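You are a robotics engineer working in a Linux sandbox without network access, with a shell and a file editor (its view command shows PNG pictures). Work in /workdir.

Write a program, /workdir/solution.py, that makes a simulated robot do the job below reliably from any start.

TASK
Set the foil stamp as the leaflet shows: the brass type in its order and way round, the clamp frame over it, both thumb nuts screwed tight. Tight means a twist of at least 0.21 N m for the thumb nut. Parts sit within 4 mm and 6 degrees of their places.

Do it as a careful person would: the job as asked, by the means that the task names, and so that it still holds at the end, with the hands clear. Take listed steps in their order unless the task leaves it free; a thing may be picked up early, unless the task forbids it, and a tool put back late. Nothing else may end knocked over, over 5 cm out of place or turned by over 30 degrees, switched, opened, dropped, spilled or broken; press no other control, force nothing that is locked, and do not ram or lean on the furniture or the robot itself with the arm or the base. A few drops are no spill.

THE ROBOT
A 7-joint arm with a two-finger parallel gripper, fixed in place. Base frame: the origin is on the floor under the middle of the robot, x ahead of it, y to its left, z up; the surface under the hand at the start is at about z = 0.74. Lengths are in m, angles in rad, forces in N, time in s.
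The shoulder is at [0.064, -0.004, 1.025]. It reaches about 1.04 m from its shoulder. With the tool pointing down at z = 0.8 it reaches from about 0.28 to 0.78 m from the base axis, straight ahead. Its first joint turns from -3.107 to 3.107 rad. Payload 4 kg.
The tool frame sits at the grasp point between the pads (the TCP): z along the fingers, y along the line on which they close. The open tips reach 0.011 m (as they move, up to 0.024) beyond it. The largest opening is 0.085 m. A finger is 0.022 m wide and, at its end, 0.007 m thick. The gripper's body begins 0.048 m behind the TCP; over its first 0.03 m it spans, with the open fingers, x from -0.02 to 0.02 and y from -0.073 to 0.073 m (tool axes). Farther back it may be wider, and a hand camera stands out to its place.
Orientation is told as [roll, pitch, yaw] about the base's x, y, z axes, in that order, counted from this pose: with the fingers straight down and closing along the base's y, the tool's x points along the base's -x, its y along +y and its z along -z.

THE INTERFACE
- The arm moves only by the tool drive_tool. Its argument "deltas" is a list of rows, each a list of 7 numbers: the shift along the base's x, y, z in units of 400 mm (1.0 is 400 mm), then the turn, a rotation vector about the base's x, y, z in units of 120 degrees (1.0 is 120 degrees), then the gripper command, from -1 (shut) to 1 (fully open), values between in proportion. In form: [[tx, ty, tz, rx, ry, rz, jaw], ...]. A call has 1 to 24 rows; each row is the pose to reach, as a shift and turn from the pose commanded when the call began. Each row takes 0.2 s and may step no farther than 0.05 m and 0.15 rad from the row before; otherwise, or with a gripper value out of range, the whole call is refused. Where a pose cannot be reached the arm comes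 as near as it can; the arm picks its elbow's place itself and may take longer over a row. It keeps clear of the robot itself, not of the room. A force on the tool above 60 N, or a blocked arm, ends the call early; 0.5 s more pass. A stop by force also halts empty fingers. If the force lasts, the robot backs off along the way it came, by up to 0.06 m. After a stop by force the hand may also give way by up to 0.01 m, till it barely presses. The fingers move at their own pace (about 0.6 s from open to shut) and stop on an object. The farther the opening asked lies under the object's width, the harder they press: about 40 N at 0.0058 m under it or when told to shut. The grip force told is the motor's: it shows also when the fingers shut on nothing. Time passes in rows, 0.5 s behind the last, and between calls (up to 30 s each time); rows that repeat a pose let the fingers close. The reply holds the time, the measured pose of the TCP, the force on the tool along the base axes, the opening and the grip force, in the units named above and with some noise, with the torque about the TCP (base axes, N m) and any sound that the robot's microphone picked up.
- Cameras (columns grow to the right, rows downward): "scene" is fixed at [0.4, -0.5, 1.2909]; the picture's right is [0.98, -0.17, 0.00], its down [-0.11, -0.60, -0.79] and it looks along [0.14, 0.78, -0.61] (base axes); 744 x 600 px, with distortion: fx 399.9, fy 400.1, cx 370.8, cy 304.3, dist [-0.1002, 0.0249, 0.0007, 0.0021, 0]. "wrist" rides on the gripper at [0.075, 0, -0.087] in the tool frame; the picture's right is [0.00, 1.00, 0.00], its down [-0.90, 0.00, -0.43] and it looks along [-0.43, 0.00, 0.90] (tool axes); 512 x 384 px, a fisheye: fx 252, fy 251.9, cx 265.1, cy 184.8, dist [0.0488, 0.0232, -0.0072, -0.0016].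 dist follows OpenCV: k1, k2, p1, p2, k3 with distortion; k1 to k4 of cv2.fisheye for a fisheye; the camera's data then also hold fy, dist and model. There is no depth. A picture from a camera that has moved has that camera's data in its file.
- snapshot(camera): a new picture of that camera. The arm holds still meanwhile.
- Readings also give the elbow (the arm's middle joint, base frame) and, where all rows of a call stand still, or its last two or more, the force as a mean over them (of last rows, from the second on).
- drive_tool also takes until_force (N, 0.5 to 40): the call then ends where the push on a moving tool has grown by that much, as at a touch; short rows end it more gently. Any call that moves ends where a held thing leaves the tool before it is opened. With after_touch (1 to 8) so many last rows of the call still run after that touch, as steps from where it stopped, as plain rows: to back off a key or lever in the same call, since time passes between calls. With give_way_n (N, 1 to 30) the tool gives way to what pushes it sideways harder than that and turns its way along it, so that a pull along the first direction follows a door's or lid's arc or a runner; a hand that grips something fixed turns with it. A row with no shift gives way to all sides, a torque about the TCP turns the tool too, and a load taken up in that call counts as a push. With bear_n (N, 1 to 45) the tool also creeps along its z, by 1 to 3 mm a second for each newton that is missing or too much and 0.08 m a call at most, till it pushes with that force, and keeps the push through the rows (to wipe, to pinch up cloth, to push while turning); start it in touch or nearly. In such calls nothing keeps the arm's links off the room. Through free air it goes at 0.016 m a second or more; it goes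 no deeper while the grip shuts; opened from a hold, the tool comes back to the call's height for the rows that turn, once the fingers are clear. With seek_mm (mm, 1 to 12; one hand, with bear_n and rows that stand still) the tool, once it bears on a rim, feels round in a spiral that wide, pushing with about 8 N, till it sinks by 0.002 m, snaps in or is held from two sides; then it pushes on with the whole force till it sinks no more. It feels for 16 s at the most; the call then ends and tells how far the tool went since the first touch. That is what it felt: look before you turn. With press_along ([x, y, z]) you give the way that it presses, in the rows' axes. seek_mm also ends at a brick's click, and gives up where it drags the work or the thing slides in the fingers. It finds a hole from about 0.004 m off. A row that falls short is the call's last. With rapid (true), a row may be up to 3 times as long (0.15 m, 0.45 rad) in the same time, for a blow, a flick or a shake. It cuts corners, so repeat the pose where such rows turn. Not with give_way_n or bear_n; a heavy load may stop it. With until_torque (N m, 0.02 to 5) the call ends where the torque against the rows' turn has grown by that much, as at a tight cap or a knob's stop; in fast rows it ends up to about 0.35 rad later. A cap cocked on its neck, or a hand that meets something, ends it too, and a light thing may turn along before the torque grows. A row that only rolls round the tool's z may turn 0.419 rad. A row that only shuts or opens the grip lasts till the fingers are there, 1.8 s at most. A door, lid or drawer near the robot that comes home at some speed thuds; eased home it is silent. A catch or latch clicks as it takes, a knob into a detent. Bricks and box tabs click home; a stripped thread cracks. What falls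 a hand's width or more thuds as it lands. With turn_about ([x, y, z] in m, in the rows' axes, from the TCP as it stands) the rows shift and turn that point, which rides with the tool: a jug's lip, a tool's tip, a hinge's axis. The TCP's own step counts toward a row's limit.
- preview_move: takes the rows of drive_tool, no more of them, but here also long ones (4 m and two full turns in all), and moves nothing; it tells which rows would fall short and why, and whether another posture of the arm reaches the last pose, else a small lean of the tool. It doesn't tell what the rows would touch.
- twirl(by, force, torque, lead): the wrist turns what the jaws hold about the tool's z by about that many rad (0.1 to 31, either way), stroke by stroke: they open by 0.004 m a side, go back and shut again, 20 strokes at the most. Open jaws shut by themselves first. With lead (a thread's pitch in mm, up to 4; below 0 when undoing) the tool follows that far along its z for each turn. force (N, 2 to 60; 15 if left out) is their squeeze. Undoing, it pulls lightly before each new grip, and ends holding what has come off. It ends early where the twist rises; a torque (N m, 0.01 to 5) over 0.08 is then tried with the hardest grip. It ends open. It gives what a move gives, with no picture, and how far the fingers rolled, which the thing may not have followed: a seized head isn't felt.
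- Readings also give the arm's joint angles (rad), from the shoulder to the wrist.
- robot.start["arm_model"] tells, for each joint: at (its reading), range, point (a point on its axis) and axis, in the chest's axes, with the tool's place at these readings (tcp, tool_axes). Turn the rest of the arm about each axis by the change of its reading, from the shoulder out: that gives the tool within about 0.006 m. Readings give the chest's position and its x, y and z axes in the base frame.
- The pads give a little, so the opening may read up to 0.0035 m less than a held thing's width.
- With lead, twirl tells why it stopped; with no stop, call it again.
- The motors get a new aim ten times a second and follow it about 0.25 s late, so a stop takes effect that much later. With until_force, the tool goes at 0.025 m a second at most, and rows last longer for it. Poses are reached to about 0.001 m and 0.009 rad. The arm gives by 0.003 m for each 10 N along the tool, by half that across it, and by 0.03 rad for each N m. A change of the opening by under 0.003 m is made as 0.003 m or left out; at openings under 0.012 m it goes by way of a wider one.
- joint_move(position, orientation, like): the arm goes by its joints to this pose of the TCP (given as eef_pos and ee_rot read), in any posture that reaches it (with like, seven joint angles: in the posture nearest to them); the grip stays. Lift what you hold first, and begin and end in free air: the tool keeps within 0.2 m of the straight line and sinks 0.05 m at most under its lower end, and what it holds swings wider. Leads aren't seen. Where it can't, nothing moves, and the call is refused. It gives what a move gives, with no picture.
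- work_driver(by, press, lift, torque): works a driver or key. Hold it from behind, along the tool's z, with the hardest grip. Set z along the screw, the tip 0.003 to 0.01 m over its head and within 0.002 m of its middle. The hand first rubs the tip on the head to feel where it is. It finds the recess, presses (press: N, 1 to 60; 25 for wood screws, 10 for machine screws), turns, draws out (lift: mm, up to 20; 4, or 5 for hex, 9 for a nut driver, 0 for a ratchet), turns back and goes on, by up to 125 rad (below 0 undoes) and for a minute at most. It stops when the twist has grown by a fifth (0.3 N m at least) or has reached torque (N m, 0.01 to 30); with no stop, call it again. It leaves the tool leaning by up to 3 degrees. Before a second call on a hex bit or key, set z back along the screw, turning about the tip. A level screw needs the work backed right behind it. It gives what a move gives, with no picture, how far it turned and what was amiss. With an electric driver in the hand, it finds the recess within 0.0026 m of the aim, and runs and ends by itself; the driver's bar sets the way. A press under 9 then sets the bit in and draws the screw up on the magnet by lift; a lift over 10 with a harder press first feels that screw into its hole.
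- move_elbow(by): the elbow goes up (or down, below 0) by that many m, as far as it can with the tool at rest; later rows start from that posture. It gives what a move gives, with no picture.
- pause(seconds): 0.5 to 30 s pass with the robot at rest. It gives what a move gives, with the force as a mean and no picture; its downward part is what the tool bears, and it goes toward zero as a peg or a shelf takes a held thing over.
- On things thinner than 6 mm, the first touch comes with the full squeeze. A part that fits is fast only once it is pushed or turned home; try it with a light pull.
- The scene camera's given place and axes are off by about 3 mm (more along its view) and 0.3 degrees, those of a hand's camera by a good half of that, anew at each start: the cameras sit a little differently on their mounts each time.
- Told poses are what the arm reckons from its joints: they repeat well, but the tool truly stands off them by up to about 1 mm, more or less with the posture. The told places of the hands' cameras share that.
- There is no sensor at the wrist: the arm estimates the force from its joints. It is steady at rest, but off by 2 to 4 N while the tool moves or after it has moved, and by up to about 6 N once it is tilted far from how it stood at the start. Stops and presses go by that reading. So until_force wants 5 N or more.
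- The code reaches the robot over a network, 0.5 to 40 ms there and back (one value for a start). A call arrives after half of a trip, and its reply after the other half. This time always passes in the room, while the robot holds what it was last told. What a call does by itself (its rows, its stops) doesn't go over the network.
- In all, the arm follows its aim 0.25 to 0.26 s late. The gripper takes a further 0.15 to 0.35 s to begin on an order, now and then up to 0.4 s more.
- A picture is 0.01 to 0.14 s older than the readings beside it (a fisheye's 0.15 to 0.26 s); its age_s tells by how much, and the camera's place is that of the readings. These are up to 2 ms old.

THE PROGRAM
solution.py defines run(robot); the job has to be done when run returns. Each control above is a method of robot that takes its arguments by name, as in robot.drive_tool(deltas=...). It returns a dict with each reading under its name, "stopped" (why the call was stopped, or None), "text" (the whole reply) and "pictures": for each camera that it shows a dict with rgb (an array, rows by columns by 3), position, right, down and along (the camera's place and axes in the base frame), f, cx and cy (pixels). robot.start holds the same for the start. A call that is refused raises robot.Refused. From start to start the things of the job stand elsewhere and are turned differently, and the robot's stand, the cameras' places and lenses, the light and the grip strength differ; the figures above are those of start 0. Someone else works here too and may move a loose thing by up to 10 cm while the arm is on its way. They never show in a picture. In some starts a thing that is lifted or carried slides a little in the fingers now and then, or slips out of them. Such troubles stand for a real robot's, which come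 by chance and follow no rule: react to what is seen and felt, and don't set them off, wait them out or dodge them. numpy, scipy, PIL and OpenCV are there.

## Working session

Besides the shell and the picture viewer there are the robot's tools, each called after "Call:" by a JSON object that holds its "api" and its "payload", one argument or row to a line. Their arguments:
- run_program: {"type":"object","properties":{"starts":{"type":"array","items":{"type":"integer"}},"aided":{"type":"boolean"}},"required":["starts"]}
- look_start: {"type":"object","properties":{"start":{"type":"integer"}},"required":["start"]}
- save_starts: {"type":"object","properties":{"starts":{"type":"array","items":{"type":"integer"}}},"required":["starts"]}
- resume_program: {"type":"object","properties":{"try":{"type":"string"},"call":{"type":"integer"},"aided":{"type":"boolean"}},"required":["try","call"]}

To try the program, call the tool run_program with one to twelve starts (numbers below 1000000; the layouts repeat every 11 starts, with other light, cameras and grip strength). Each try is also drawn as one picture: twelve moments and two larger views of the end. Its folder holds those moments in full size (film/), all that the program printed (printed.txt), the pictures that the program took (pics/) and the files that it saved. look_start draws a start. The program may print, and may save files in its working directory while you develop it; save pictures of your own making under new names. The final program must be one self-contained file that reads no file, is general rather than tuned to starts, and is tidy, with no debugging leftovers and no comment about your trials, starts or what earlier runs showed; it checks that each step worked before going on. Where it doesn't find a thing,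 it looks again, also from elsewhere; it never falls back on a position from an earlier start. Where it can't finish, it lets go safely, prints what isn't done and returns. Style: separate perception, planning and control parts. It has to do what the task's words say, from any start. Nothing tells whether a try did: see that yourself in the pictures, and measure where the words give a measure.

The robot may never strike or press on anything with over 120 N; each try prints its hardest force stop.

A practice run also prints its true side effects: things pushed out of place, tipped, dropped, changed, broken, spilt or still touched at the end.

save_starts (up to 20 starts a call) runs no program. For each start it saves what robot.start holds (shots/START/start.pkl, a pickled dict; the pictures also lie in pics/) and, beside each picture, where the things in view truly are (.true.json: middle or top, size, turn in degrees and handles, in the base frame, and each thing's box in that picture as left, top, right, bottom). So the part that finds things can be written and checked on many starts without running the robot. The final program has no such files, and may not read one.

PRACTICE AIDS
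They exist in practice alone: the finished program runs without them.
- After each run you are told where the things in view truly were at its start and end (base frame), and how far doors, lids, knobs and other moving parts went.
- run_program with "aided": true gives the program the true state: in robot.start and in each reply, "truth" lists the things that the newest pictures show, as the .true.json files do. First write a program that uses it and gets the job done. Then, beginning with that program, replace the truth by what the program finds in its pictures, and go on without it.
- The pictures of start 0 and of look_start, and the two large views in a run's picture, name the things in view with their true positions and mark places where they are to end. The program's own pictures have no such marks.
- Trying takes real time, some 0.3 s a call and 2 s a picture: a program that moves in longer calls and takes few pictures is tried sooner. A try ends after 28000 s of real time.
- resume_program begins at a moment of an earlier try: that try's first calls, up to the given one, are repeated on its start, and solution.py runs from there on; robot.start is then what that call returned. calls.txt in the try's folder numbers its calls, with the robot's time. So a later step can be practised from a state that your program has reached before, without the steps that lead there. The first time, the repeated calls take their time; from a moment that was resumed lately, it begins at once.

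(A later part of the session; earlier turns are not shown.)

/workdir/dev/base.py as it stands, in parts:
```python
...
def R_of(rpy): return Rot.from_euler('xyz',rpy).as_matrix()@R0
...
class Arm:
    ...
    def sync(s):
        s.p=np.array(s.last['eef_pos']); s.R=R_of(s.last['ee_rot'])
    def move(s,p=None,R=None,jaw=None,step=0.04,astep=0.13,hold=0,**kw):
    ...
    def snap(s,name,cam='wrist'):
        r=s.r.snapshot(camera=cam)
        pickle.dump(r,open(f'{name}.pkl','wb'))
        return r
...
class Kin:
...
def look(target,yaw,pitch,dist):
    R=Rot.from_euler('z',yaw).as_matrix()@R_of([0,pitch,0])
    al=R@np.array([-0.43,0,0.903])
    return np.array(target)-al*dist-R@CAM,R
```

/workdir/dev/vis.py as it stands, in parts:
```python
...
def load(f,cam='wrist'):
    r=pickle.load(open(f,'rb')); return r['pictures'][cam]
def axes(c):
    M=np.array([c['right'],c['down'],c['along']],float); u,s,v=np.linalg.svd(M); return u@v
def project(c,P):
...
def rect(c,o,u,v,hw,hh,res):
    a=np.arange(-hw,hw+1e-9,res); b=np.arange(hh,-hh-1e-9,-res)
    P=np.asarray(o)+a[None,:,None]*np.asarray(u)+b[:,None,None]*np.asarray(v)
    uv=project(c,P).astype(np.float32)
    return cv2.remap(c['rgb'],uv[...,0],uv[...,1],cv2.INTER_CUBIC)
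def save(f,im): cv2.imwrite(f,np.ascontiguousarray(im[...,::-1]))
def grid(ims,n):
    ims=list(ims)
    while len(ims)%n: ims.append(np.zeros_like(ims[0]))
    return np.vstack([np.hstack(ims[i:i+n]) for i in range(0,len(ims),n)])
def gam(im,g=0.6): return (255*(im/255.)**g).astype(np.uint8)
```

View /tmp/a1.png

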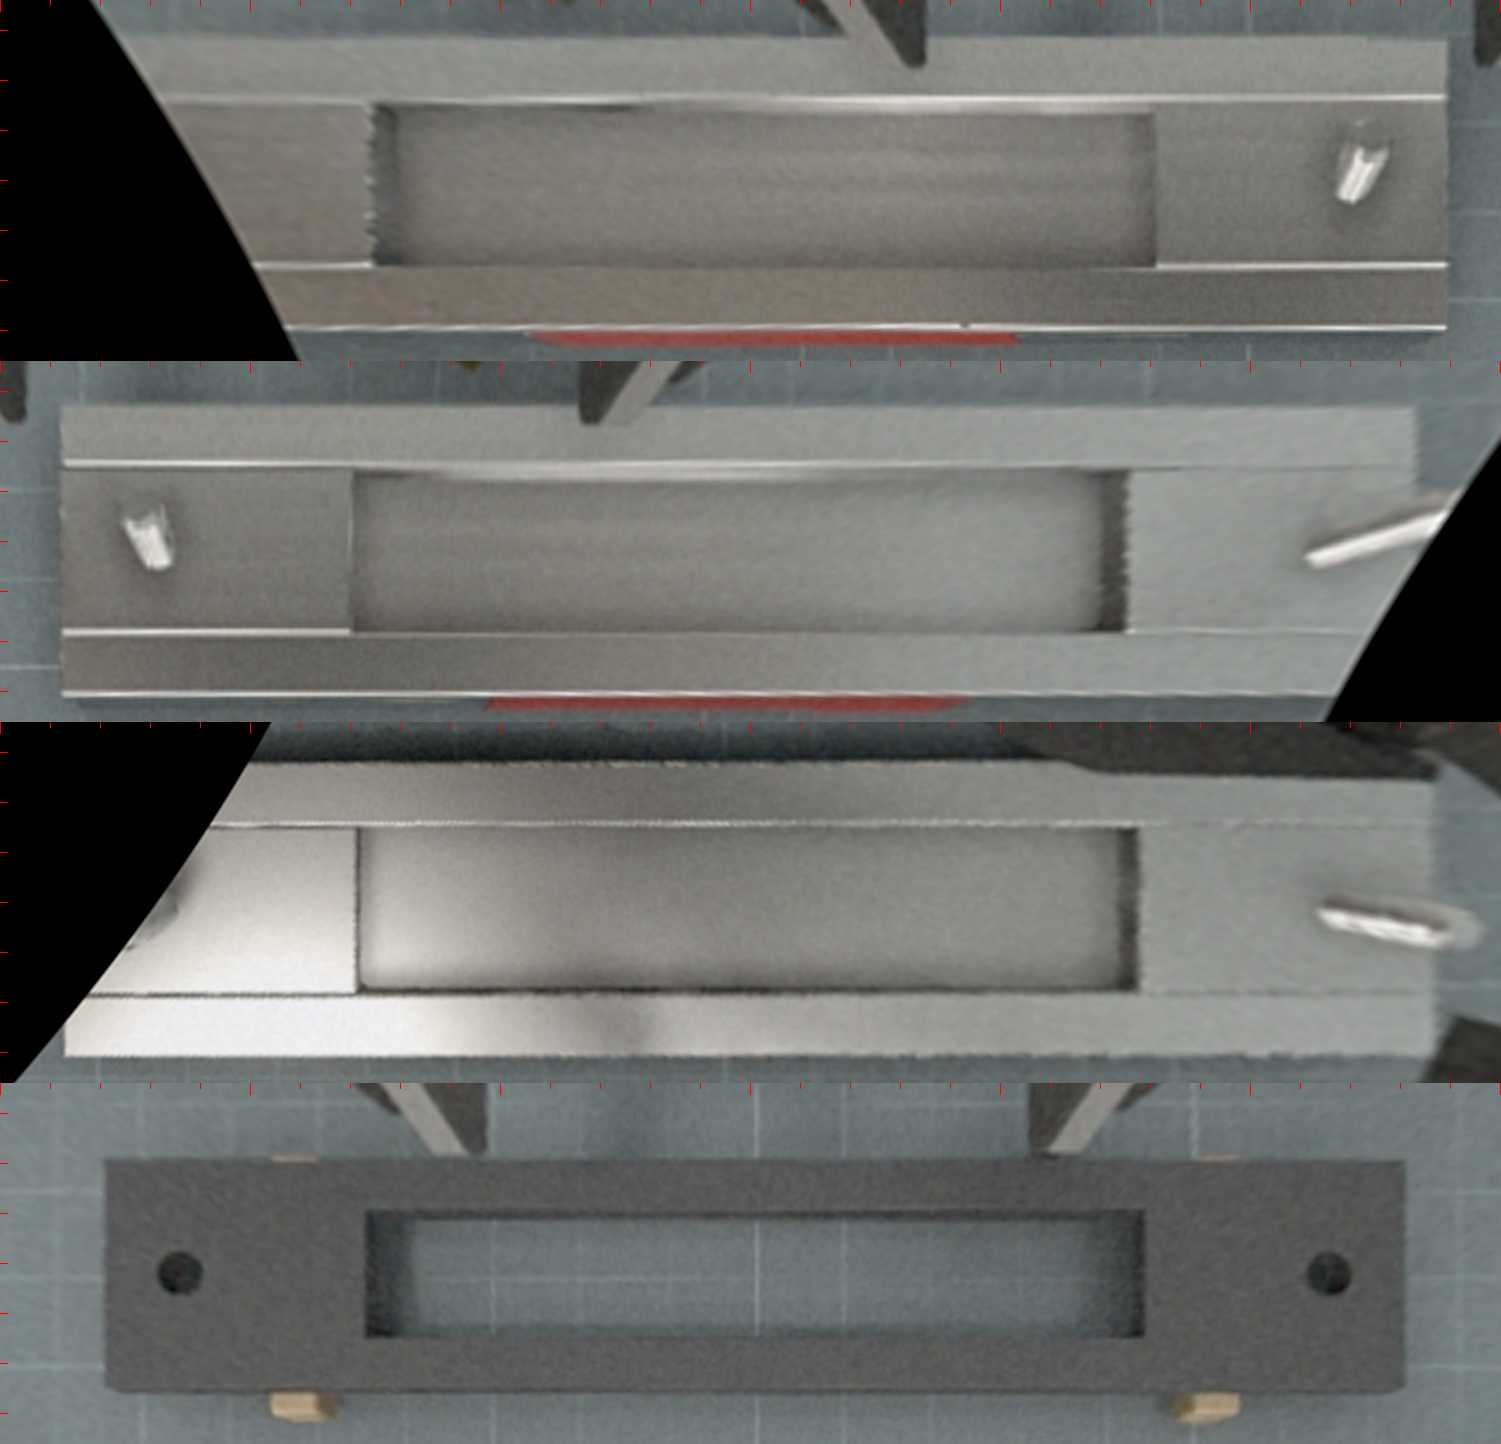

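```bash
cd /workdir; cat > dev/meas.py <<'EOF'
from vis import *
from scipy.spatial.transform import Rotation as Rot
from scipy.optimize import least_squares
from scipy.ndimage import gaussian_filter1d
R0=np.diag([-1.,1.,-1.])
def fixcam(c,f):
    d=dict(c); A=axes(c); d['position']=c['position']+A.T@f[:3]; B=Rot.from_rotvec(f[3:6]).as_matrix()@A
    d['right'],d['down'],d['along']=B
    if len(f)>6: d['f']=c['f']*(1+f[6]); d['fy']=c['fy']*(1+f[6])
    return d
def toolpose(c):
    A=axes(c); s,co=0.4298,0.903; n=np.hypot(s,co); s/=n;co/=n
    C=np.array([[0,1,0],[-co,0,-s],[-s,0,co]]); R=A.T@C
    return c['position']-R@np.array([0.075,0,-0.087]),R
def blocked(P,eye,boxes,e=1e-4):
    d=eye-P; d=np.where(abs(d)<1e-9,1e-9,d); out=np.zeros(len(P),bool)
    for lo,hi in boxes:
        a=(np.array(lo)+e-P)/d; b=(np.array(hi)-e-P)/d
        t0=np.minimum(a,b).max(1); t1=np.maximum(a,b).min(1); out|=(t0<t1)&(t1>0)&(t0<1)
    return out
def seg(a,b,n,m=0.08):
    a,b=np.array(a,float),np.array(b,float); t=np.linspace(m,1-m,n)[:,None]
    return a+(b-a)*t,np.tile((b-a)/np.linalg.norm(b-a),(n,1))
def rectl(hx,hy,z,nx,ny):
    return [seg([-hx,s*hy,z],[hx,s*hy,z],nx,0.5/nx+0.03) for s in(-1,1)]+[seg([s*hx,-hy,z],[s*hx,hy,z],ny,0.5/ny+0.05) for s in(-1,1)]
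def circ(x,y,z,r,n):
    a=np.arange(n)*2*np.pi/n; return np.c_[x+r*np.cos(a),y+r*np.sin(a),np.full(n,z)],np.c_[-np.sin(a),np.cos(a),0*a]
def search(c,P,T,L):
    uv=project(c,P); t=project(c,P+1e-4*T)-uv; t/=np.linalg.norm(t,axis=1)[:,None]+1e-12; n=np.c_[-t[:,1],t[:,0]]
    s=np.arange(-L-2,L+2.01,0.25); im=c['img']
    prof=0
    for k in (-1,0,1):
        q=(uv[:,None]+s[None,:,None]*n[:,None]+k*t[:,None]).astype(np.float32)
        prof=prof+cv2.remap(im,q[...,0],q[...,1],cv2.INTER_CUBIC)/3
    g=np.linalg.norm(gaussian_filter1d(prof,2,axis=1,order=1),axis=2)*4
    pk=(g[:,1:-1]>=g[:,:-2])&(g[:,1:-1]>g[:,2:])&(abs(s[1:-1])<=L)
    sc=pk*g[:,1:-1]*np.exp(-0.5*(s[1:-1]/(L*0.7))**2); i=sc.argmax(1)+1; r=np.arange(len(i))
    a,b,d=g[r,i-1],g[r,i],g[r,i+1]; off=s[i]+0.25*0.5*(a-d)/np.minimum(a-2*b+d,-1e-6)
    ok=(sc.max(1)>2.5)&(uv[:,0]>6)&(uv[:,0]<506)&(uv[:,1]>6)&(uv[:,1]<378)&(np.hypot(uv[:,0]-c['cx'],uv[:,1]-c['cy'])<275)
    return uv+off[:,None]*n,n,ok
FING=[([-0.014,0.040,-0.03],[0.014,0.06,0.014]),([-0.014,-0.06,-0.03],[0.014,-0.04,0.014]),([-0.025,-0.08,-0.07],[0.025,0.08,-0.022])]
def bundle(cams,x0,build,Ls=(10,6,4,3,2,2,1.5),prior=None,draw=None,nfix=6):
    x=np.array(x0,float)
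    for c in cams:
        if 'img' not in c: c['img']=(255*(c['rgb']/255.)**0.7).astype(np.float32)
    for L in Ls:
        obs=[]
        for ci,c in enumerate(cams):
            d=fixcam(c,x[:nfix]); tp,tR=toolpose(c)
            for oi,(R,t,P,T,boxes) in enumerate(build(x)):
                W=P@R.T+t; v=~blocked(P,(d['position']-t)@R,boxes)&~blocked((W-tp)@tR,(d['position']-tp)@tR,FING)
                q,n,ok=search(d,W,T@R.T,L); v&=ok
                if 'skip' in c and oi in c['skip']: v&=False
                obs.append((ci,oi,v,q[v],n[v]))
        def f(x):
            B=[P@R.T+t for R,t,P,T,b in build(x)]; D=[fixcam(c,x[:nfix]) for c in cams]
            r=[((project(D[ci],B[oi][v])-q)*n).sum(1) for ci,oi,v,q,n in obs]
            if prior: r.append(prior(x))
            return np.concatenate(r)
        res=least_squares(f,x,loss='soft_l1' if L>4 else 'cauchy',f_scale=max(0.3,L/6),x_scale=1e-3,max_nfev=12); x=res.x
    print('n',len(res.fun),'median',np.median(abs(res.fun)))
    return x,obs
EOF
cat > dev/m1.py <<'EOF'
from meas import *
import os; os.chdir('/workdir/runs/004_start8')
names='h0 h1 h2 h3 h9 h10 f0 f1 f2 f3 f4 f5 s0 s1 s2 t_heart1 t_a1 t_a0 t_e1 t_r2'.split()
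cams=[load(n+'.pkl') for n in names]
def build(x):
    x=x[1:]
    out=[]
    R=Rot.from_euler('z',x[9]).as_matrix(); hx,hy,wx,wy,sx,r,th=x[10:17]
    E=rectl(hx,hy,0,50,8)+rectl(hx,hy,-th,50,8)+rectl(wx,wy,0,30,6)+rectl(wx,wy,-th,30,6)+[circ(s*sx,0,0,r,16) for s in(-1,1)]
    b=[([-hx,wy,-th],[hx,hy,0]),([-hx,-hy,-th],[hx,-wy,0]),([wx,-hy,-th],[hx,hy,0]),([-hx,-hy,-th],[-wx,hy,0])]
    out.append((R,x[6:9],np.vstack([e[0] for e in E]),np.vstack([e[1] for e in E]),b))
    R=Rot.from_euler('z',x[20]).as_matrix(); hx,hy,wx,wy=x[21:25]
    E=rectl(hx,hy,0,50,10)+rectl(wx,wy,0,30,8)
    out.append((R,x[17:20],np.vstack([e[0] for e in E]),np.vstack([e[1] for e in E]),[]))
    return out
x0=np.r_[0,0,-0.003,0,0,0,0, 0.537,0,0.761,-np.pi/2, 0.136,0.024,0.081,0.013,0.12,0.0045,0.005, 0.642,0,0.758,-np.pi/2,0.14,0.03,0.081,0.017]
for w in (1e6,1):
    x,obs=bundle(cams,x0,build,nfix=7,prior=lambda x:np.array([w*x[6]]))
    np.set_printoptions(suppress=True,precision=2,linewidth=150)
    print('cam',x[:7]*1e3);print('frame',x[7:10]*1e3,np.degrees(x[10]),x[11:18]*1e3);print('holder',x[18:21]*1e3,np.degrees(x[21]),x[22:]*1e3)
    if w>1: np.save('/workdir/dev/x4.npy',x)
EOF
time ./py dev/m1.py
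```

```text
n 4978 median 0.282470365760929
cam [ 0.54  0.86 -5.47 -0.75 -0.77  0.36  0.  ]
frame [536.05  -0.04 760.63] -89.98040003345173 [   135.86     23.91     81.59     13.38  87586.9  -87410.86      0.01]
holder [641.12   0.12 760.01] -89.95035696115748 [139.49  30.05  80.01  17.24]
n 4972 median 0.28145187813259676
cam [ 0.53  0.85 -5.49 -0.7  -0.79  0.34  0.17]
frame [536.05  -0.05 760.61] -89.98097057903253 [   135.86     23.91     81.58     13.38 -93418.78 287628.51      0.01]
holder [641.12   0.12 760.  ] -89.9511269737115 [139.49  30.05  80.01  17.23]
real	0m14.229s
user	0m22.415s
sys	0m0.343s
```

```bash
cd /workdir; cat >> dev/m1.py <<'EOF'
EOF
python3 - <<'EOF'
s=open('/workdir/dev/m1.py').read()
s=s[:s.index('x0=np.r_')]
s+='''x0=np.r_[0.0005,0.0008,-0.0055,-0.0007,-0.0007,0,0, 0.536,0,0.761,-np.pi/2, 0.136,0.024,0.0815,0.0134,0.12,0.0046,0.005, 0.641,0,0.760,-np.pi/2,0.14,0.03,0.080,0.0172]
x,obs=bundle(cams,x0,build,Ls=(3,2,2,1.5),nfix=7,prior=lambda x:np.array([1e6*x[6],1e6*(x[17]-0.005)]))
np.set_printoptions(suppress=True,precision=2,linewidth=150)
print('cam',x[:7]*1e3);print('frame',x[7:10]*1e3,np.degrees(x[10]),x[11:18]*1e3);print('holder',x[18:21]*1e3,np.degrees(x[21]),x[22:]*1e3)
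np.save('/workdir/dev/x4.npy',x)
# per-view rigid residual
B=[P@R.T+t for R,t,P,T,b in build(x)]
for ci,n in enumerate(names):
    d=fixcam(cams[ci],x[:7]); o=[k for k in obs if k[0]==ci]
    f=lambda y:np.concatenate([((project(d,B[oi][v]+y)-q)*nn).sum(1) for _,oi,v,q,nn in o]+[y*300])
    r=least_squares(f,np.zeros(3),loss='cauchy',f_scale=.3,x_scale=1e-3); print(n,len(r.fun),r.x*1e3,np.median(abs(r.fun)).round(2))
ims=[]
for n,o,u,v in (('s0',[0.641,0.12,0.765],[0,-1,0],[0,0,1]),('s1',[0.641,-0.12,0.765],[0,-1,0],[0,0,1]),('s2',[0.641,-0.12,0.765],[1,0,0],[0,0,1]),('s0',[0.658,0.07,0.765],[0,-1,0],[0,0,1]),('s0',[0.611,0.05,0.765],[0,-1,0],[0,0,1]),('h2',[0.641,-0.08,0.765],[1,0,0],[0,0,1])):
    im=gam(rect(fixcam(cams[names.index(n)],x[:7]),o,u,v,0.02,0.02,0.0001),0.7)
    for k in range(0,401,10): im[:5+6*(k%50==0),k]=(255,0,0); im[k,:5+6*(k%50==0)]=(255,0,0)
    ims.append(im)
save('/tmp/a1.png',grid(ims,3))
'''
open('/workdir/dev/m1.py','w').write(s)
EOF
./py dev/m1.py
```

```text
n 4575 median 0.34648818607174575
cam [ 0.49  1.12 -5.5  -1.92 -1.23  0.66 -0.  ]
frame [536.1   -0.   760.88] -89.96025953319895 [135.82  23.83  81.52  13.49 119.77   4.58   5.  ]
holder [641.11   0.19 760.13] -89.92306150137294 [139.5   30.03  80.03  17.21]
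h0 286 [-0.06 -0.48  0.09] 0.28
h1 360 [-0.04 -0.21 -0.94] 0.28
h2 266 [-0.42  0.26 -0.99] 0.32
h3 329 [ 0.02  0.48 -0.05] 0.23
h9 241 [0.09 0.27 0.07] 0.23
h10 301 [ 0.09 -0.13 -0.02] 0.24
f0 131 [0.16 0.09 0.22] 0.23
f1 258 [-0.13 -0.04  0.31] 0.22
f2 248 [-0.12 -0.08  0.11] 0.19
f3 264 [ 0.04 -0.04  0.12] 0.26
f4 298 [-0.04 -0.16 -0.25] 0.2
f5 290 [ 0.41 -0.35 -0.54] 0.24
s0 285 [ 0.09 -0.04  0.08] 0.26
s1 268 [ 0.05 -0.07 -0.46] 0.33
s2 188 [-0.38  0.53 -0.1 ] 0.25
t_heart1 199 [0.42 0.23 0.38] 0.23
t_a1 148 [-0.46 -0.06 -1.32] 0.42
t_a0 78 [-0.36 -0.16 -0.11] 0.22
t_e1 41 [0.02 0.12 0.43] 0.16
t_r2 154 [ 0.24 -0.36 -0.12] 0.16
```

View /tmp/a1.png

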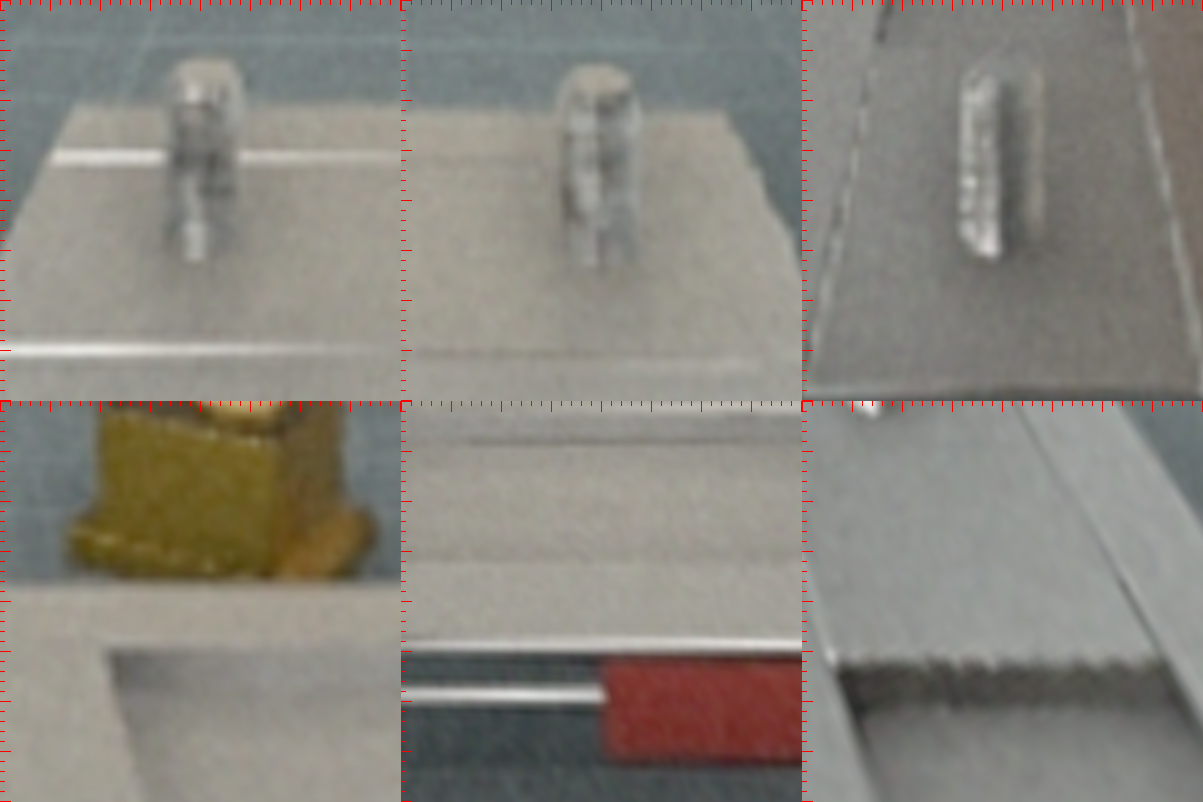

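```bash
cd /workdir; cat > dev/m2.py <<'EOF'
from meas import *
import os,glob; os.chdir('/workdir/runs/004_start8')
np.set_printoptions(suppress=True,precision=2,linewidth=150)
fx=np.load('/workdir/dev/x4.npy')[:6]
T={'heart':([.743,.106,.748],147,.027,'t_heart0 t_heart1 t_a0 t_a1'),'y':([.676,.383,.74],125,.024,'t_y0 t_y1 t_b0 t_b1'),'r':([.58,-.222,.748],-40,.021,'t_r0 t_r1 t_r2 t_r3 t_r4'),'e':([.488,.207,.748],-174,.018,'t_e0 t_e1 t_e2 t_e3 t_e4'),'k':([.704,-.237,.748],89,.022,'t_k0 t_k1'),'a':([.735,-.017,.748],145,.026,'t_a0 t_a1 h9 t_heart1'),'b':([.602,.334,.748],106,.020,'t_b0 t_b1')}
def build(x):
    R=Rot.from_euler('z',x[9]).as_matrix(); hw,fy,by,fz,bz=x[10:15]
    E=rectl(hw,by,bz,10,10)+rectl(hw,fy,0,10,12)
    for s in(-1,1):
        E+=[seg([-hw,s*fy,fz],[hw,s*fy,fz],8,.15),seg([-hw,s*by,fz],[hw,s*by,fz],8,.15)]
        for r in(-1,1): E+=[seg([r*hw,s*by,fz],[r*hw,s*by,bz],8,.15),seg([r*hw,s*by,fz],[r*hw,s*fy,fz],2,.35)]
    b=[([-hw,-fy,0],[hw,fy,fz]),([-hw,-by,0],[hw,by,bz])]
    return [(R,x[6:9],np.vstack([e[0] for e in E]),np.vstack([e[1] for e in E]),b)]
out={};ims=[];ims2=[]
for k,(p,yaw,w,ns) in T.items():
    cams=[fixcam(load(n+'.pkl'),fx) for n in ns.split()]
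    x0=np.r_[np.zeros(6),np.array(p)-[0.0009,0,0],np.radians(yaw),w/2,.0165,.0125,.004,.0228]
    x,obs=bundle(cams,x0,build,Ls=(3,2,2,1.5),prior=lambda x:np.r_[1e6*x[:6],300*(x[10:]-x0[10:]),1e4*(x[8]-x0[8])])
    print(k,x[6:9]*1e3,np.degrees(x[9]).round(1),'W',(x[10]*2e3).round(2),x[11:]*1e3)
    R=Rot.from_euler('z',x[9]).as_matrix(); out[k]=(x,ns)
    ims.append(gam(rect(cams[0 if k!='heart' else 1],x[6:9]+[0,0,.024],R[:,0],R[:,1],.015,.015,.0001),.7))
    ims2.append(gam(rect(cams[1 if k!='heart' else 0],x[6:9]+[0,0,.024],R[:,0],R[:,1],.015,.015,.0001),.7))
    if k in 'er':
        c=cams[3]; sx=np.sign((c['position']-x[6:9])@R[:,0])
        ims2.append(gam(rect(c,x[6:9]+[0,0,.012]+sx*x[10]*R[:,0],R[:,1],[0,0,1],.0225,.0225,.00015),.7)[:301,:301])
pickle.dump(out,open('/workdir/dev/types4.pkl','wb'))
for im in ims+ims2:
    for k in range(0,301,10): im[:4+5*(k%50==0),k]=(255,0,0); im[k,:4+5*(k%50==0)]=(255,0,0)
save('/tmp/a1.png',grid(ims+ims2,4))
EOF
./py dev/m2.py
```

```text
n 216 median 0.3601812239205696
heart [741.82 105.23 748.  ] 147.0 W 25.81 [15.87 11.32  4.14 24.18]
n 296 median 0.33772512665492205
y [675.93 383.42 737.66] 125.3 W 23.52 [16.25 11.81  3.83 22.01]
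n 475 median 0.32631243582482905
r [ 579.15 -221.99  748.86] -41.0 W 20.15 [16.53 11.85  3.79 21.22]
n 475 median 0.3521647495267806
e [487.59 206.43 748.36] -174.1 W 17.65 [16.15 11.74  4.28 20.89]
n 221 median 0.3210833479182707
k [ 703.9  -237.12  748.71] 88.9 W 22.09 [16.47 12.02  1.44 19.02]
n 367 median 0.3711353173545269
a [734.55 -17.31 747.99] 144.6 W 25.65 [16.98 12.43  1.03 21.75]
n 205 median 0.2990233568590343
b [601.13 333.49 748.  ] 106.0 W 18.86 [16.02 11.56  2.59 20.45]
```

View /tmp/a1.png

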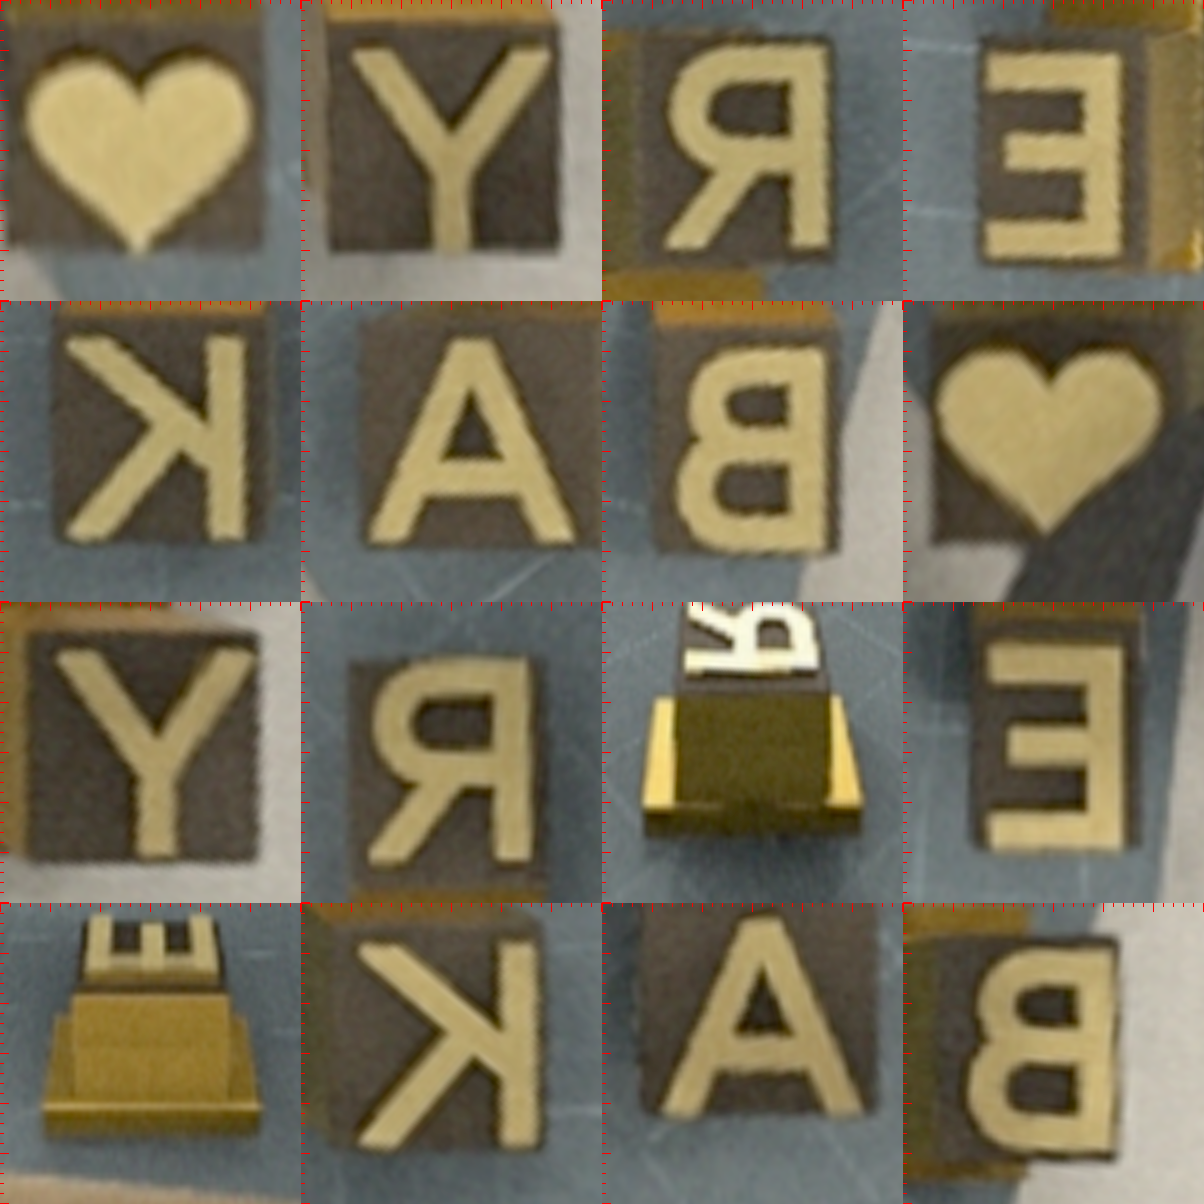

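```bash
cd /workdir; cat > dev/base2.py <<'EOF'
TAU=2*np.pi
def az(p): return np.arctan2(p[1],p[0]-0.06)
def split(R):
    z=R[:,2]; ax=np.cross([0,0,-1.],z); s=np.linalg.norm(ax); lean=ax/max(s,1e-9)*np.arctan2(s,-z[2])
    Y=Rot.from_rotvec(-lean).as_matrix()@R@R0; return lean,np.arctan2(Y[1,0],Y[0,0])
def join(lean,yaw): return Rot.from_rotvec(lean).as_matrix()@Rot.from_euler('z',yaw).as_matrix()@R0
def swing(a,p,R,**kw):
    p=np.array(p,float); l0,y0=split(a.R); l1,y1=split(R); q7=a.last['joint angles'][6]
    f0=(y0-az(a.p))%TAU; f0+=TAU*round((q7+np.pi-f0)/TAU); f1=(y1-az(p))%TAU
    Y0=f0+az(a.p); Y1=f1+az(p); p0=a.p.copy()
    n=int(max(1,np.ceil(np.linalg.norm(p-p0)/.04),np.ceil((abs(Y1-Y0)+np.linalg.norm(l1-l0))/.14)))
    i=0
    while i<n:
        m=min(n-i,20); rows=[]
        for j in range(i+1,i+m+1):
            t=j/n; pp=p0+(p-p0)*t; RR=join(l0+(l1-l0)*t,Y0+(Y1-Y0)*t)
            rows.append([float(x) for x in (*((pp-a.p)/.4),*(Rot.from_matrix(RR@a.R.T).as_rotvec()/np.radians(120)),a.jaw)])
        a.last=a.r.drive_tool(deltas=rows,**kw); a.p,a.R=pp,RR; i+=m
        if a.last['stopped'] or np.linalg.norm(a.last['eef_pos']-a.p)>.004:
            print('SHORT',a.last['text']); a.sync(); break
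    return a.last
def J(w): return float(np.clip(w/0.0425-1,-1,1))
def st(r): return f"{r['eef_pos']} {r['ee_rot']} F{r['force']} T{r['wrist_torque']} gap {r['finger_gap']} {r['grasp_force']} t={r['time']} {r['stopped']}"
EOF
cat dev/base.py dev/base2.py > solution.py; cat >> solution.py <<'EOF'
def run(robot):
    a=Arm(robot); k=Kin(robot.start); truth={t['name']:t for t in robot.start['truth']}
    def go(p,R,name=None):
        up=max(a.p[2],p[2],0.83)
        a.move([a.p[0],a.p[1],up]); swing(a,[p[0],p[1],up],R); r=a.move(p,R,hold=1)
        if name:
            r=a.snap(name)
            for t in r['truth']: truth[t['name']]=t
    go([0.64,0,0.83],R_of([0,0,1.57]))
    base=a.p.copy()
    for ax in range(3):
        for i in list(range(8))+[6,5,4,3]:
            p=base.copy(); p[ax]+=i*0.0003; r=a.move(p); print(ax,i,((np.array(r['eef_pos'])-p)*1e3).round(1),r['ee_rot'],r['joint angles'],r['force'])
    r=a.move(hold=5); print(((np.array(r['eef_pos'])-a.p)*1e3).round(1),r['ee_rot'])
    r=robot.pause(seconds=2); print(((np.array(r['eef_pos'])-a.p)*1e3).round(1),r['ee_rot'])
    n=0
    for yaw in (0.3,np.pi/2,np.pi,3*np.pi/2):
        for y in (-0.07,0.07):
            go(*look([0.6,y,0.756],yaw,0.0,0.16),f'h{n}'); n+=1
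    for nm in 'heart a k r e b y'.split():
        for rep in range(2):
            t=truth[f'brass {nm} type']; c=np.array(t['centre'])+[0,0,0.012]; A=az(c)
            far=np.hypot(c[0]-.06,c[1])>0.69
            go(*look(c,A+1.5,0.3,0.12),f't_{nm}0')
            if truth[f'brass {nm} type']['centre']==t['centre']: break
        go(*look(c,A+np.pi,0.4 if far else 0.3,0.12),f't_{nm}1')
        go(*look(c,A-1.5,0.3,0.12),f't_{nm}2')
        if nm=='y': continue
        yy=np.radians(t['yaw'])
        for extra,w in ((np.pi/2,t['size'][0]),(0,0.024)):
            yaw=min((yy+extra,yy+extra+np.pi),key=lambda y:abs((y-A)%TAU-2.2))
            a.move(jaw=J(w+0.012),hold=3)
            go(c+[0,0,0.007],R_of([0,0,yaw]),f'p_{nm}{int(extra)}')
            r=a.move(jaw=-1,hold=4); print(nm,extra,st(r)); a.snap(f'q_{nm}{int(extra)}')
            a.move(jaw=J(w+0.012),hold=3); a.move(a.p+[0,0,0.04])
        a.move(jaw=1,hold=2)
    go([0.45,0.0,0.80],R_of([0,0,1.57]))
    for w in (0.0,0.024,0.036,0.048,0.06,0.085):
        a.move(jaw=J(w),hold=4); a.snap(f'g{w}'); a.move([0.42,0,0.775]); r=a.move([0.42,0,0.745],step=0.004,until_force=5); print('touch',w,st(r)); r=robot.pause(seconds=0.5);print(st(r)); a.last=r;a.sync(); a.move([0.42,0,0.79])
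    a.move(jaw=J(0.036),hold=3)
    for i,yaw in enumerate((np.pi/2+.1,np.pi+.1,3*np.pi/2+.1)):
        go([0.30,0.36,0.98],R_of([0,0,yaw])); a.snap(f'c{i}','scene')
EOF
```

```text
(no output)
```

Call:
{"api": "run_program", "payload": {
  "starts": [19],
  "aided": true
}}

```text
start 19: the program ran to its end; ended at 406 s after 329 calls; force stops 0; side effects: none; picture: runs/005_start19/film.png
truly, at the start (base frame, m): brass heart type middle [0.708, 0.058, 0.76], turned 147.0 degrees; brass y type middle [0.676, 0.383, 0.752], turned 125.0 degrees; brass r type middle [0.58, -0.222, 0.76], turned -40.0 degrees; brass e type middle [0.488, 0.207, 0.76], turned -174.0 degrees; brass k type middle [0.704, -0.237, 0.76], turned 89.0 degrees; brass a type middle [0.735, -0.017, 0.76], turned 145.0 degrees; brass b type middle [0.602, 0.334, 0.76], turned 106.0 degrees; clamp frame middle [0.537, 0.0, 0.758], turned -90.0 degrees; thumb nut middle [0.474, -0.374, 0.746], turned -28.0 degrees; thumb nut middle [0.361, -0.273, 0.746], turned -57.0 degrees; type work board middle [0.622, 0.0, 0.748], turned -90.0 degrees; type holder middle [0.642, 0.0, 0.763], turned -90.0 degrees
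truly, at the end (base frame, m): brass heart type middle [0.708, 0.057, 0.76], turned 147.0 degrees; brass y type middle [0.676, 0.383, 0.752], turned 125.0 degrees; brass r type middle [0.58, -0.222, 0.76], turned -40.0 degrees; brass e type middle [0.488, 0.207, 0.76], turned -174.0 degrees; brass k type middle [0.704, -0.237, 0.76], turned 89.0 degrees; brass a type middle [0.735, -0.018, 0.76], turned 145.0 degrees; brass b type middle [0.602, 0.334, 0.76], turned 106.0 degrees; clamp frame middle [0.537, 0.0, 0.758], turned -90.0 degrees; thumb nut middle [0.474, -0.374, 0.746], turned -28.0 degrees; thumb nut middle [0.361, -0.273, 0.746], turned -57.0 degrees; yellow t-shirt middle [0.451, 0.709, 0.77], its own corners (two of the hem, then the upper outer ends) [[0.421, 0.697, 0.751], [0.446, 0.692, 0.741], [0.511, 0.624, 0.741], [0.427, 0.81, 0.742]], the middle of its top edge [0.497, 0.727, 0.742], 22% lying open
 0.0, 1.0]]
stopped in row 6: the force on the tool changed by as much as was asked; the commanded pose now lies on the row's line, as far along as the tool got
touch 0.048 [0.42, 0.0005, 0.761] [0.002, -0.002, 1.574] F[-1.9, -1.4, 2.5] T[0.2, -0.22, -0.14] gap 0.0479 0.7 t=375.0 stopped in row 6: the force on the tool changed by as much as was asked; the commanded pose now lies on the row's line, as far along as the tool got
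[0.42, 0.0005, 0.761] [0.002, -0.002, 1.574] F[-1.9, -1.5, 2.2] T[0.26, -0.24, -0.13] gap 0.0479 0.6 t=376.0 None
STOP time: 381.1
eef_pos: [0.4203, -0.0001, 0.7584]
ee_rot: [0.0, -0.001, 1.574]
force: [-1.4, 0.0, 2.0]
wrist_torque: [-0.14, -0.15, 0.07]
finger_gap: 0.0601
grasp_force: 0.0
joint angles: [-0.044, 0.641, -0.052, 2.143, 0.086, 0.36, -1.646]
elbow: [0.311, -0.0161, 1.3618]
joints allow a turn about the tool's z of: [2.618, -5.934]
chest position: [-0.0003, -0.0, 1.0247]
chest axes: [[1.0, 0.0, 0.0], [0.0, 1.0, 0.0], [0.0, 0.0, 1.0]]
stopped in row 6: the force on the tool changed by as much as was asked; the commanded pose now lies on the row's line, as far along as the tool got
touch 0.06 [0.4203, -0.0001, 0.7584] [0.0, -0.001, 1.574] F[-1.4, 0.0, 2.0] T[-0.14, -0.15, 0.07] gap 0.0601 0.0 t=381.1 stopped in row 6: the force on the tool changed by as much as was asked; the commanded pose now lies on the row's line, as far along as the tool got
[0.4203, -0.0001, 0.7585] [0.0, -0.001, 1.574] F[-1.7, -0.2, 1.7] T[-0.13, -0.18, 0.06] gap 0.0601 0.1 t=382.1 None
STOP time: 387.8
eef_pos: [0.4192, 0.0001, 0.7524]
ee_rot: [-0.003, -0.002, 1.574]
force: [-1.0, 0.7, 1.4]
wrist_torque: [-0.33, -0.2, -0.1]
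finger_gap: 0.0848
grasp_force: 0.0
joint angles: [-0.033, 0.654, -0.038, 2.155, 0.07, 0.33, -1.632]
elbow: [0.316, -0.0139, 1.3588]
joints allow a turn about the tool's z of: [2.618, -5.934]
chest position: [-0.0003, -0.0, 1.0247]
chest axes: [[1.0, 0.0, 0.0001], [0.0, 1.0, 0.0], [-0.0001, 0.0, 1.0]]
stopped in row 8: the force on the tool changed by as much as was asked; the commanded pose now lies on the row's line, as far along as the tool got
touch 0.085 [0.4192, 0.0001, 0.7524] [-0.003, -0.002, 1.574] F[-1.0, 0.7, 1.4] T[-0.33, -0.2, -0.1] gap 0.0848 0.0 t=387.8 stopped in row 8: the force on the tool changed by as much as was asked; the commanded pose now lies on the row's line, as far along as the tool got
[0.4198, -0.0001, 0.7525] [-0.003, -0.002, 1.574] F[-1.6, 0.6, 2.2] T[-0.25, -0.15, -0.05] gap 0.0848 0.4 t=388.8 None
```

```bash
cd /workdir/runs/005_start19; head -38 printed.txt | cut -c1-150; grep -E "^(heart|a|k|r|e|b) |^touch|SHORT" printed.txt | cut -c1-150; /workdir/py -c "
from vis import *
ims=[load(f'c{i}.pkl','scene') for i in range(3)]
out=[]
for c in ims:
    c2=np.array([0.30,0.36,0.98]); d=c2-c['position']; d[2]=0; d/=np.linalg.norm(d); u=np.array([d[1],-d[0],0])
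    im=gam(rect(c,c2+[0,0,0.1],u,[0,0,1],0.125,0.15,0.0005))
    for k in range(10,500,20): im[:4+5*(k%100==50),k]=(255,0,0)
    for k in range(0,600,20): im[k,:4+5*(k%100==0)]=(255,0,0)
    out.append(im); print(c['position'],u)
save('/tmp/a1.png',np.hstack(out))
"
```

```text
0 0 [ 0.1 -0.2  0.1] [0.0, -0.002, 1.571] [0.024, 0.84, 0.056, 1.288, -0.052, 1.016, -1.532] [-0.9, 0.5, 1.0]
0 1 [-0.2 -0.1  0.2] [0.0, -0.002, 1.571] [0.024, 0.84, 0.056, 1.288, -0.052, 1.016, -1.532] [-0.9, 0.8, 1.0]
0 2 [-0.5 -0.1  0.1] [0.0, -0.002, 1.571] [0.024, 0.84, 0.056, 1.288, -0.052, 1.016, -1.532] [-0.8, 0.7, 1.0]
0 3 [-0.8 -0.2  0.1] [0.0, -0.002, 1.571] [0.024, 0.84, 0.056, 1.288, -0.052, 1.016, -1.532] [-0.8, 0.8, 0.9]
0 4 [ 0.3 -0.2 -0.3] [0.002, -0.002, 1.571] [0.024, 0.843, 0.056, 1.281, -0.052, 1.019, -1.532] [-1.0, -0.1, 1.1]
0 5 [ 0.1 -0.2 -0.1] [0.0, -0.002, 1.571] [0.024, 0.843, 0.056, 1.281, -0.052, 1.019, -1.532] [-1.1, -0.2, 1.1]
0 6 [-0.2 -0.2  0. ] [0.0, -0.002, 1.571] [0.024, 0.841, 0.056, 1.281, -0.052, 1.019, -1.532] [-0.8, -0.2, 1.1]
0 7 [-0.5 -0.2 -0.1] [0.0, -0.002, 1.571] [0.024, 0.843, 0.056, 1.281, -0.052, 1.019, -1.532] [-0.9, -0.2, 1.2]
0 6 [-0.2 -0.2 -0.1] [0.0, -0.002, 1.571] [0.024, 0.843, 0.056, 1.281, -0.052, 1.019, -1.532] [-0.8, -0.2, 1.2]
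0 5 [ 0.1 -0.2 -0.1] [0.0, -0.002, 1.571] [0.024, 0.843, 0.056, 1.281, -0.052, 1.019, -1.532] [-1.0, -0.3, 0.9]
0 4 [ 0.4 -0.2 -0.1] [0.0, -0.002, 1.571] [0.024, 0.843, 0.056, 1.281, -0.052, 1.019, -1.532] [-0.6, -0.4, 1.0]
0 3 [ 0.7 -0.2 -0.1] [0.0, -0.002, 1.571] [0.024, 0.843, 0.056, 1.281, -0.052, 1.019, -1.532] [-0.9, -0.2, 1.1]
1 0 [ 0.3 -0.3  0.4] [0.0, -0.002, 1.571] [0.024, 0.84, 0.056, 1.288, -0.052, 1.016, -1.532] [-0.2, -0.8, 1.2]
1 1 [ 0.2 -0.6  0.2] [0.0, -0.002, 1.571] [0.024, 0.84, 0.056, 1.288, -0.052, 1.016, -1.532] [-0.1, -0.9, 1.2]
1 2 [ 0.2 -0.9  0.2] [0.0, -0.002, 1.571] [0.024, 0.84, 0.056, 1.288, -0.052, 1.016, -1.532] [-0.1, -0.8, 1.0]
1 3 [0.1 0.2 0.2] [0.0, -0.002, 1.571] [0.028, 0.84, 0.056, 1.288, -0.052, 1.016, -1.534] [-0.3, -0.5, 1.1]
1 4 [ 0.1 -0.2  0.2] [0.0, -0.002, 1.571] [0.028, 0.84, 0.056, 1.288, -0.052, 1.016, -1.534] [-0.3, -0.5, 1.1]
1 5 [ 0.1 -0.5  0.2] [0.0, -0.002, 1.571] [0.028, 0.84, 0.056, 1.288, -0.052, 1.016, -1.534] [-0.1, -0.5, 1.1]
1 6 [ 0.1 -0.8  0.2] [0.0, -0.002, 1.571] [0.028, 0.84, 0.056, 1.288, -0.052, 1.016, -1.534] [-0.4, -0.5, 0.9]
1 7 [0.  0.6 0. ] [0.0, -0.002, 1.571] [0.031, 0.84, 0.056, 1.288, -0.052, 1.016, -1.536] [-0.2, -0.1, 1.1]
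1 6 [ 0.1 -0.9  0.2] [0.0, -0.002, 1.569] [0.028, 0.84, 0.056, 1.288, -0.052, 1.016, -1.534] [-0.7, 0.1, 1.0]
1 5 [ 0.1 -0.4  0.1] [0.0, -0.002, 1.571] [0.028, 0.84, 0.056, 1.288, -0.052, 1.016, -1.534] [-0.8, 0.1, 1.1]
1 4 [ 0.1 -0.1  0.1] [0.0, -0.002, 1.571] [0.028, 0.84, 0.056, 1.288, -0.052, 1.016, -1.534] [-0.7, 0.2, 1.0]
1 3 [0.1 0.2 0.1] [0.0, -0.002, 1.571] [0.028, 0.84, 0.056, 1.288, -0.052, 1.016, -1.534] [-0.6, 0.0, 0.7]
2 0 [ 0.1 -0.4  0. ] [0.0, -0.002, 1.569] [0.024, 0.84, 0.056, 1.288, -0.052, 1.016, -1.531] [-0.5, -0.2, 0.7]
2 1 [ 0.1 -0.2 -0.4] [0.0, -0.002, 1.571] [0.026, 0.84, 0.056, 1.288, -0.052, 1.016, -1.531] [-0.5, -0.2, 0.8]
2 2 [ 0.1 -0.2 -0.6] [0.0, -0.002, 1.571] [0.026, 0.84, 0.056, 1.288, -0.052, 1.016, -1.531] [-0.7, -0.1, 0.7]
2 3 [ 0.1 -0.4  0.5] [0.0, -0.002, 1.571] [0.026, 0.838, 0.056, 1.288, -0.052, 1.019, -1.531] [-0.4, -0.5, 0.4]
2 4 [ 0.  -0.4  0.1] [0.0, -0.002, 1.571] [0.026, 0.838, 0.056, 1.288, -0.052, 1.018, -1.531] [-0.8, -0.6, 0.3]
2 5 [ 0.  -0.3 -0.3] [0.0, -0.002, 1.571] [0.026, 0.838, 0.056, 1.288, -0.052, 1.018, -1.531] [-0.5, -0.4, 0.3]
2 6 [ 0.3 -0.3  0.6] [0.0, -0.002, 1.571] [0.026, 0.836, 0.058, 1.286, -0.052, 1.021, -1.531] [-0.9, -0.5, 0.4]
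2 7 [ 0.3 -0.4  0.2] [0.0, -0.002, 1.571] [0.026, 0.836, 0.058, 1.286, -0.052, 1.021, -1.531] [-0.9, -0.5, 0.7]
2 6 [ 0.3 -0.4  0.4] [0.0, -0.002, 1.571] [0.026, 0.836, 0.058, 1.286, -0.052, 1.021, -1.531] [-1.0, -0.4, 0.6]
2 5 [ 0.3 -0.4  0.8] [0.0, -0.002, 1.571] [0.026, 0.836, 0.058, 1.286, -0.052, 1.021, -1.531] [-0.9, -0.5, 0.5]
2 4 [-0.1 -0.5 -0.4] [0.002, -0.002, 1.571] [0.026, 0.838, 0.058, 1.288, -0.052, 1.019, -1.531] [-1.0, -0.8, 0.2]
2 3 [ 0.  -0.5  0.1] [0.0, -0.002, 1.571] [0.026, 0.838, 0.058, 1.288, -0.052, 1.018, -1.531] [-1.0, -0.7, -0.1]
[ 0.  -0.5  0.1] [0.0, -0.002, 1.571]
[ 0.  -0.5  0.1] [0.0, -0.002, 1.571]
heart 1.5707963267948966 [0.7084, 0.0581, 0.7795] [0.0, 0.002, 0.995] F[0.8, -2.0, 0.6] T[0.21, 0.05, -0.01] gap 0.0267 32.7 t=101.8 None
heart 0 [0.7079, 0.0578, 0.7791] [0.005, 0.0, 2.566] F[-1.0, -0.8, -0.1] T[0.0, -0.19, -0.11] gap 0.0241 32.8 t=112.4 None
a 1.5707963267948966 [0.7354, -0.0171, 0.7795] [0.002, -0.004, 0.962] F[-1.6, -0.9, 2.6] T[0.01, -0.21, -0.06] gap 0.0257 33.1 t=145.3 None
a 0 [0.7349, -0.0176, 0.7788] [0.003, -0.002, 2.533] F[-0.1, 0.0, -0.3] T[-0.15, 0.13, -0.11] gap 0.0241 32.9 t=156.1 None
k 1.5707963267948966 [0.7038, -0.2368, 0.7789] [0.0, 0.002, 3.123] F[-0.5, 0.9, 0.1] T[-0.09, 0.06, -0.02] gap 0.0228 32.9 t=185.9 None
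k 0 [0.7037, -0.2373, 0.7791] [0.001, 0.004, 1.552] F[-0.5, -0.7, 0.8] T[0.04, -0.01, -0.21] gap 0.0241 32.7 t=196.5 None
r 1.5707963267948966 [0.5803, -0.2223, 0.7792] [-0.004, 0.002, 0.876] F[-1.1, 1.3, 1.0] T[-0.2, -0.14, -0.12] gap 0.0208 32.6 t=228.4 None
r 0 [0.5803, -0.222, 0.7789] [0.0, -0.002, 2.442] F[-1.7, -0.4, 1.9] T[0.05, -0.32, -0.06] gap 0.0241 33.3 t=238.7 None
e 1.5707963267948966 [0.4881, 0.2071, 0.7793] [0.002, 0.002, 1.678] F[-0.6, -0.2, 0.0] T[-0.03, 0.01, 0.01] gap 0.0182 33.3 t=272.0 None
e 0 [0.4879, 0.2069, 0.7795] [0.004, 0.002, -3.037] F[-0.6, -0.3, 1.0] T[-0.1, 0.01, -0.09] gap 0.0241 32.6 t=283.0 None
b 1.5707963267948966 [0.6022, 0.3345, 0.7792] [0.0, 0.0, -2.864] F[0.4, -1.1, 1.2] T[0.08, 0.23, -0.19] gap 0.0195 32.2 t=312.3 None
b 0 [0.6015, 0.3339, 0.7788] [0.002, 0.002, 1.847] F[-0.3, 0.8, 0.3] T[-0.28, -0.04, -0.12] gap 0.0241 32.2 t=323.2 None
SHORT time: 330.0
SHORT time: 337.4
SHORT time: 343.4
SHORT time: 350.2
touch 0.0 [0.4197, -0.0002, 0.7635] [0.004, -0.002, 1.574] F[-2.5, -1.2, 2.8] T[0.1, -0.36, -0.19] gap 0.0 26.4 t=357.4 stopped in row 5: the force on
touch 0.024 [0.4202, -0.0001, 0.7636] [0.002, -0.002, 1.574] F[-1.8, -1.1, 0.9] T[0.03, -0.15, -0.05] gap 0.0241 0.2 t=363.2 stopped in row 5: the for
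touch 0.036 [0.4199, -0.0002, 0.7625] [0.0, -0.002, 1.574] F[-1.3, -2.1, 1.3] T[0.21, -0.04, 0.06] gap 0.036 0.1 t=368.9 stopped in row 5: the force o
touch 0.048 [0.42, 0.0005, 0.761] [0.002, -0.002, 1.574] F[-1.9, -1.4, 2.5] T[0.2, -0.22, -0.14] gap 0.0479 0.7 t=375.0 stopped in row 6: the force on
touch 0.06 [0.4203, -0.0001, 0.7584] [0.0, -0.001, 1.574] F[-1.4, 0.0, 2.0] T[-0.14, -0.15, 0.07] gap 0.0601 0.0 t=381.1 stopped in row 6: the force o
touch 0.085 [0.4192, 0.0001, 0.7524] [-0.003, -0.002, 1.574] F[-1.0, 0.7, 1.4] T[-0.33, -0.2, -0.1] gap 0.0848 0.0 t=387.8 stopped in row 8: the force
[ 0.05   -0.5     1.4509] [ 0.96024973 -0.27914236  0.        ]
[ 0.05   -0.5     1.4509] [ 0.96024973 -0.27914236  0.        ]
[ 0.05   -0.5     1.4509] [ 0.96024973 -0.27914236  0.        ]
```

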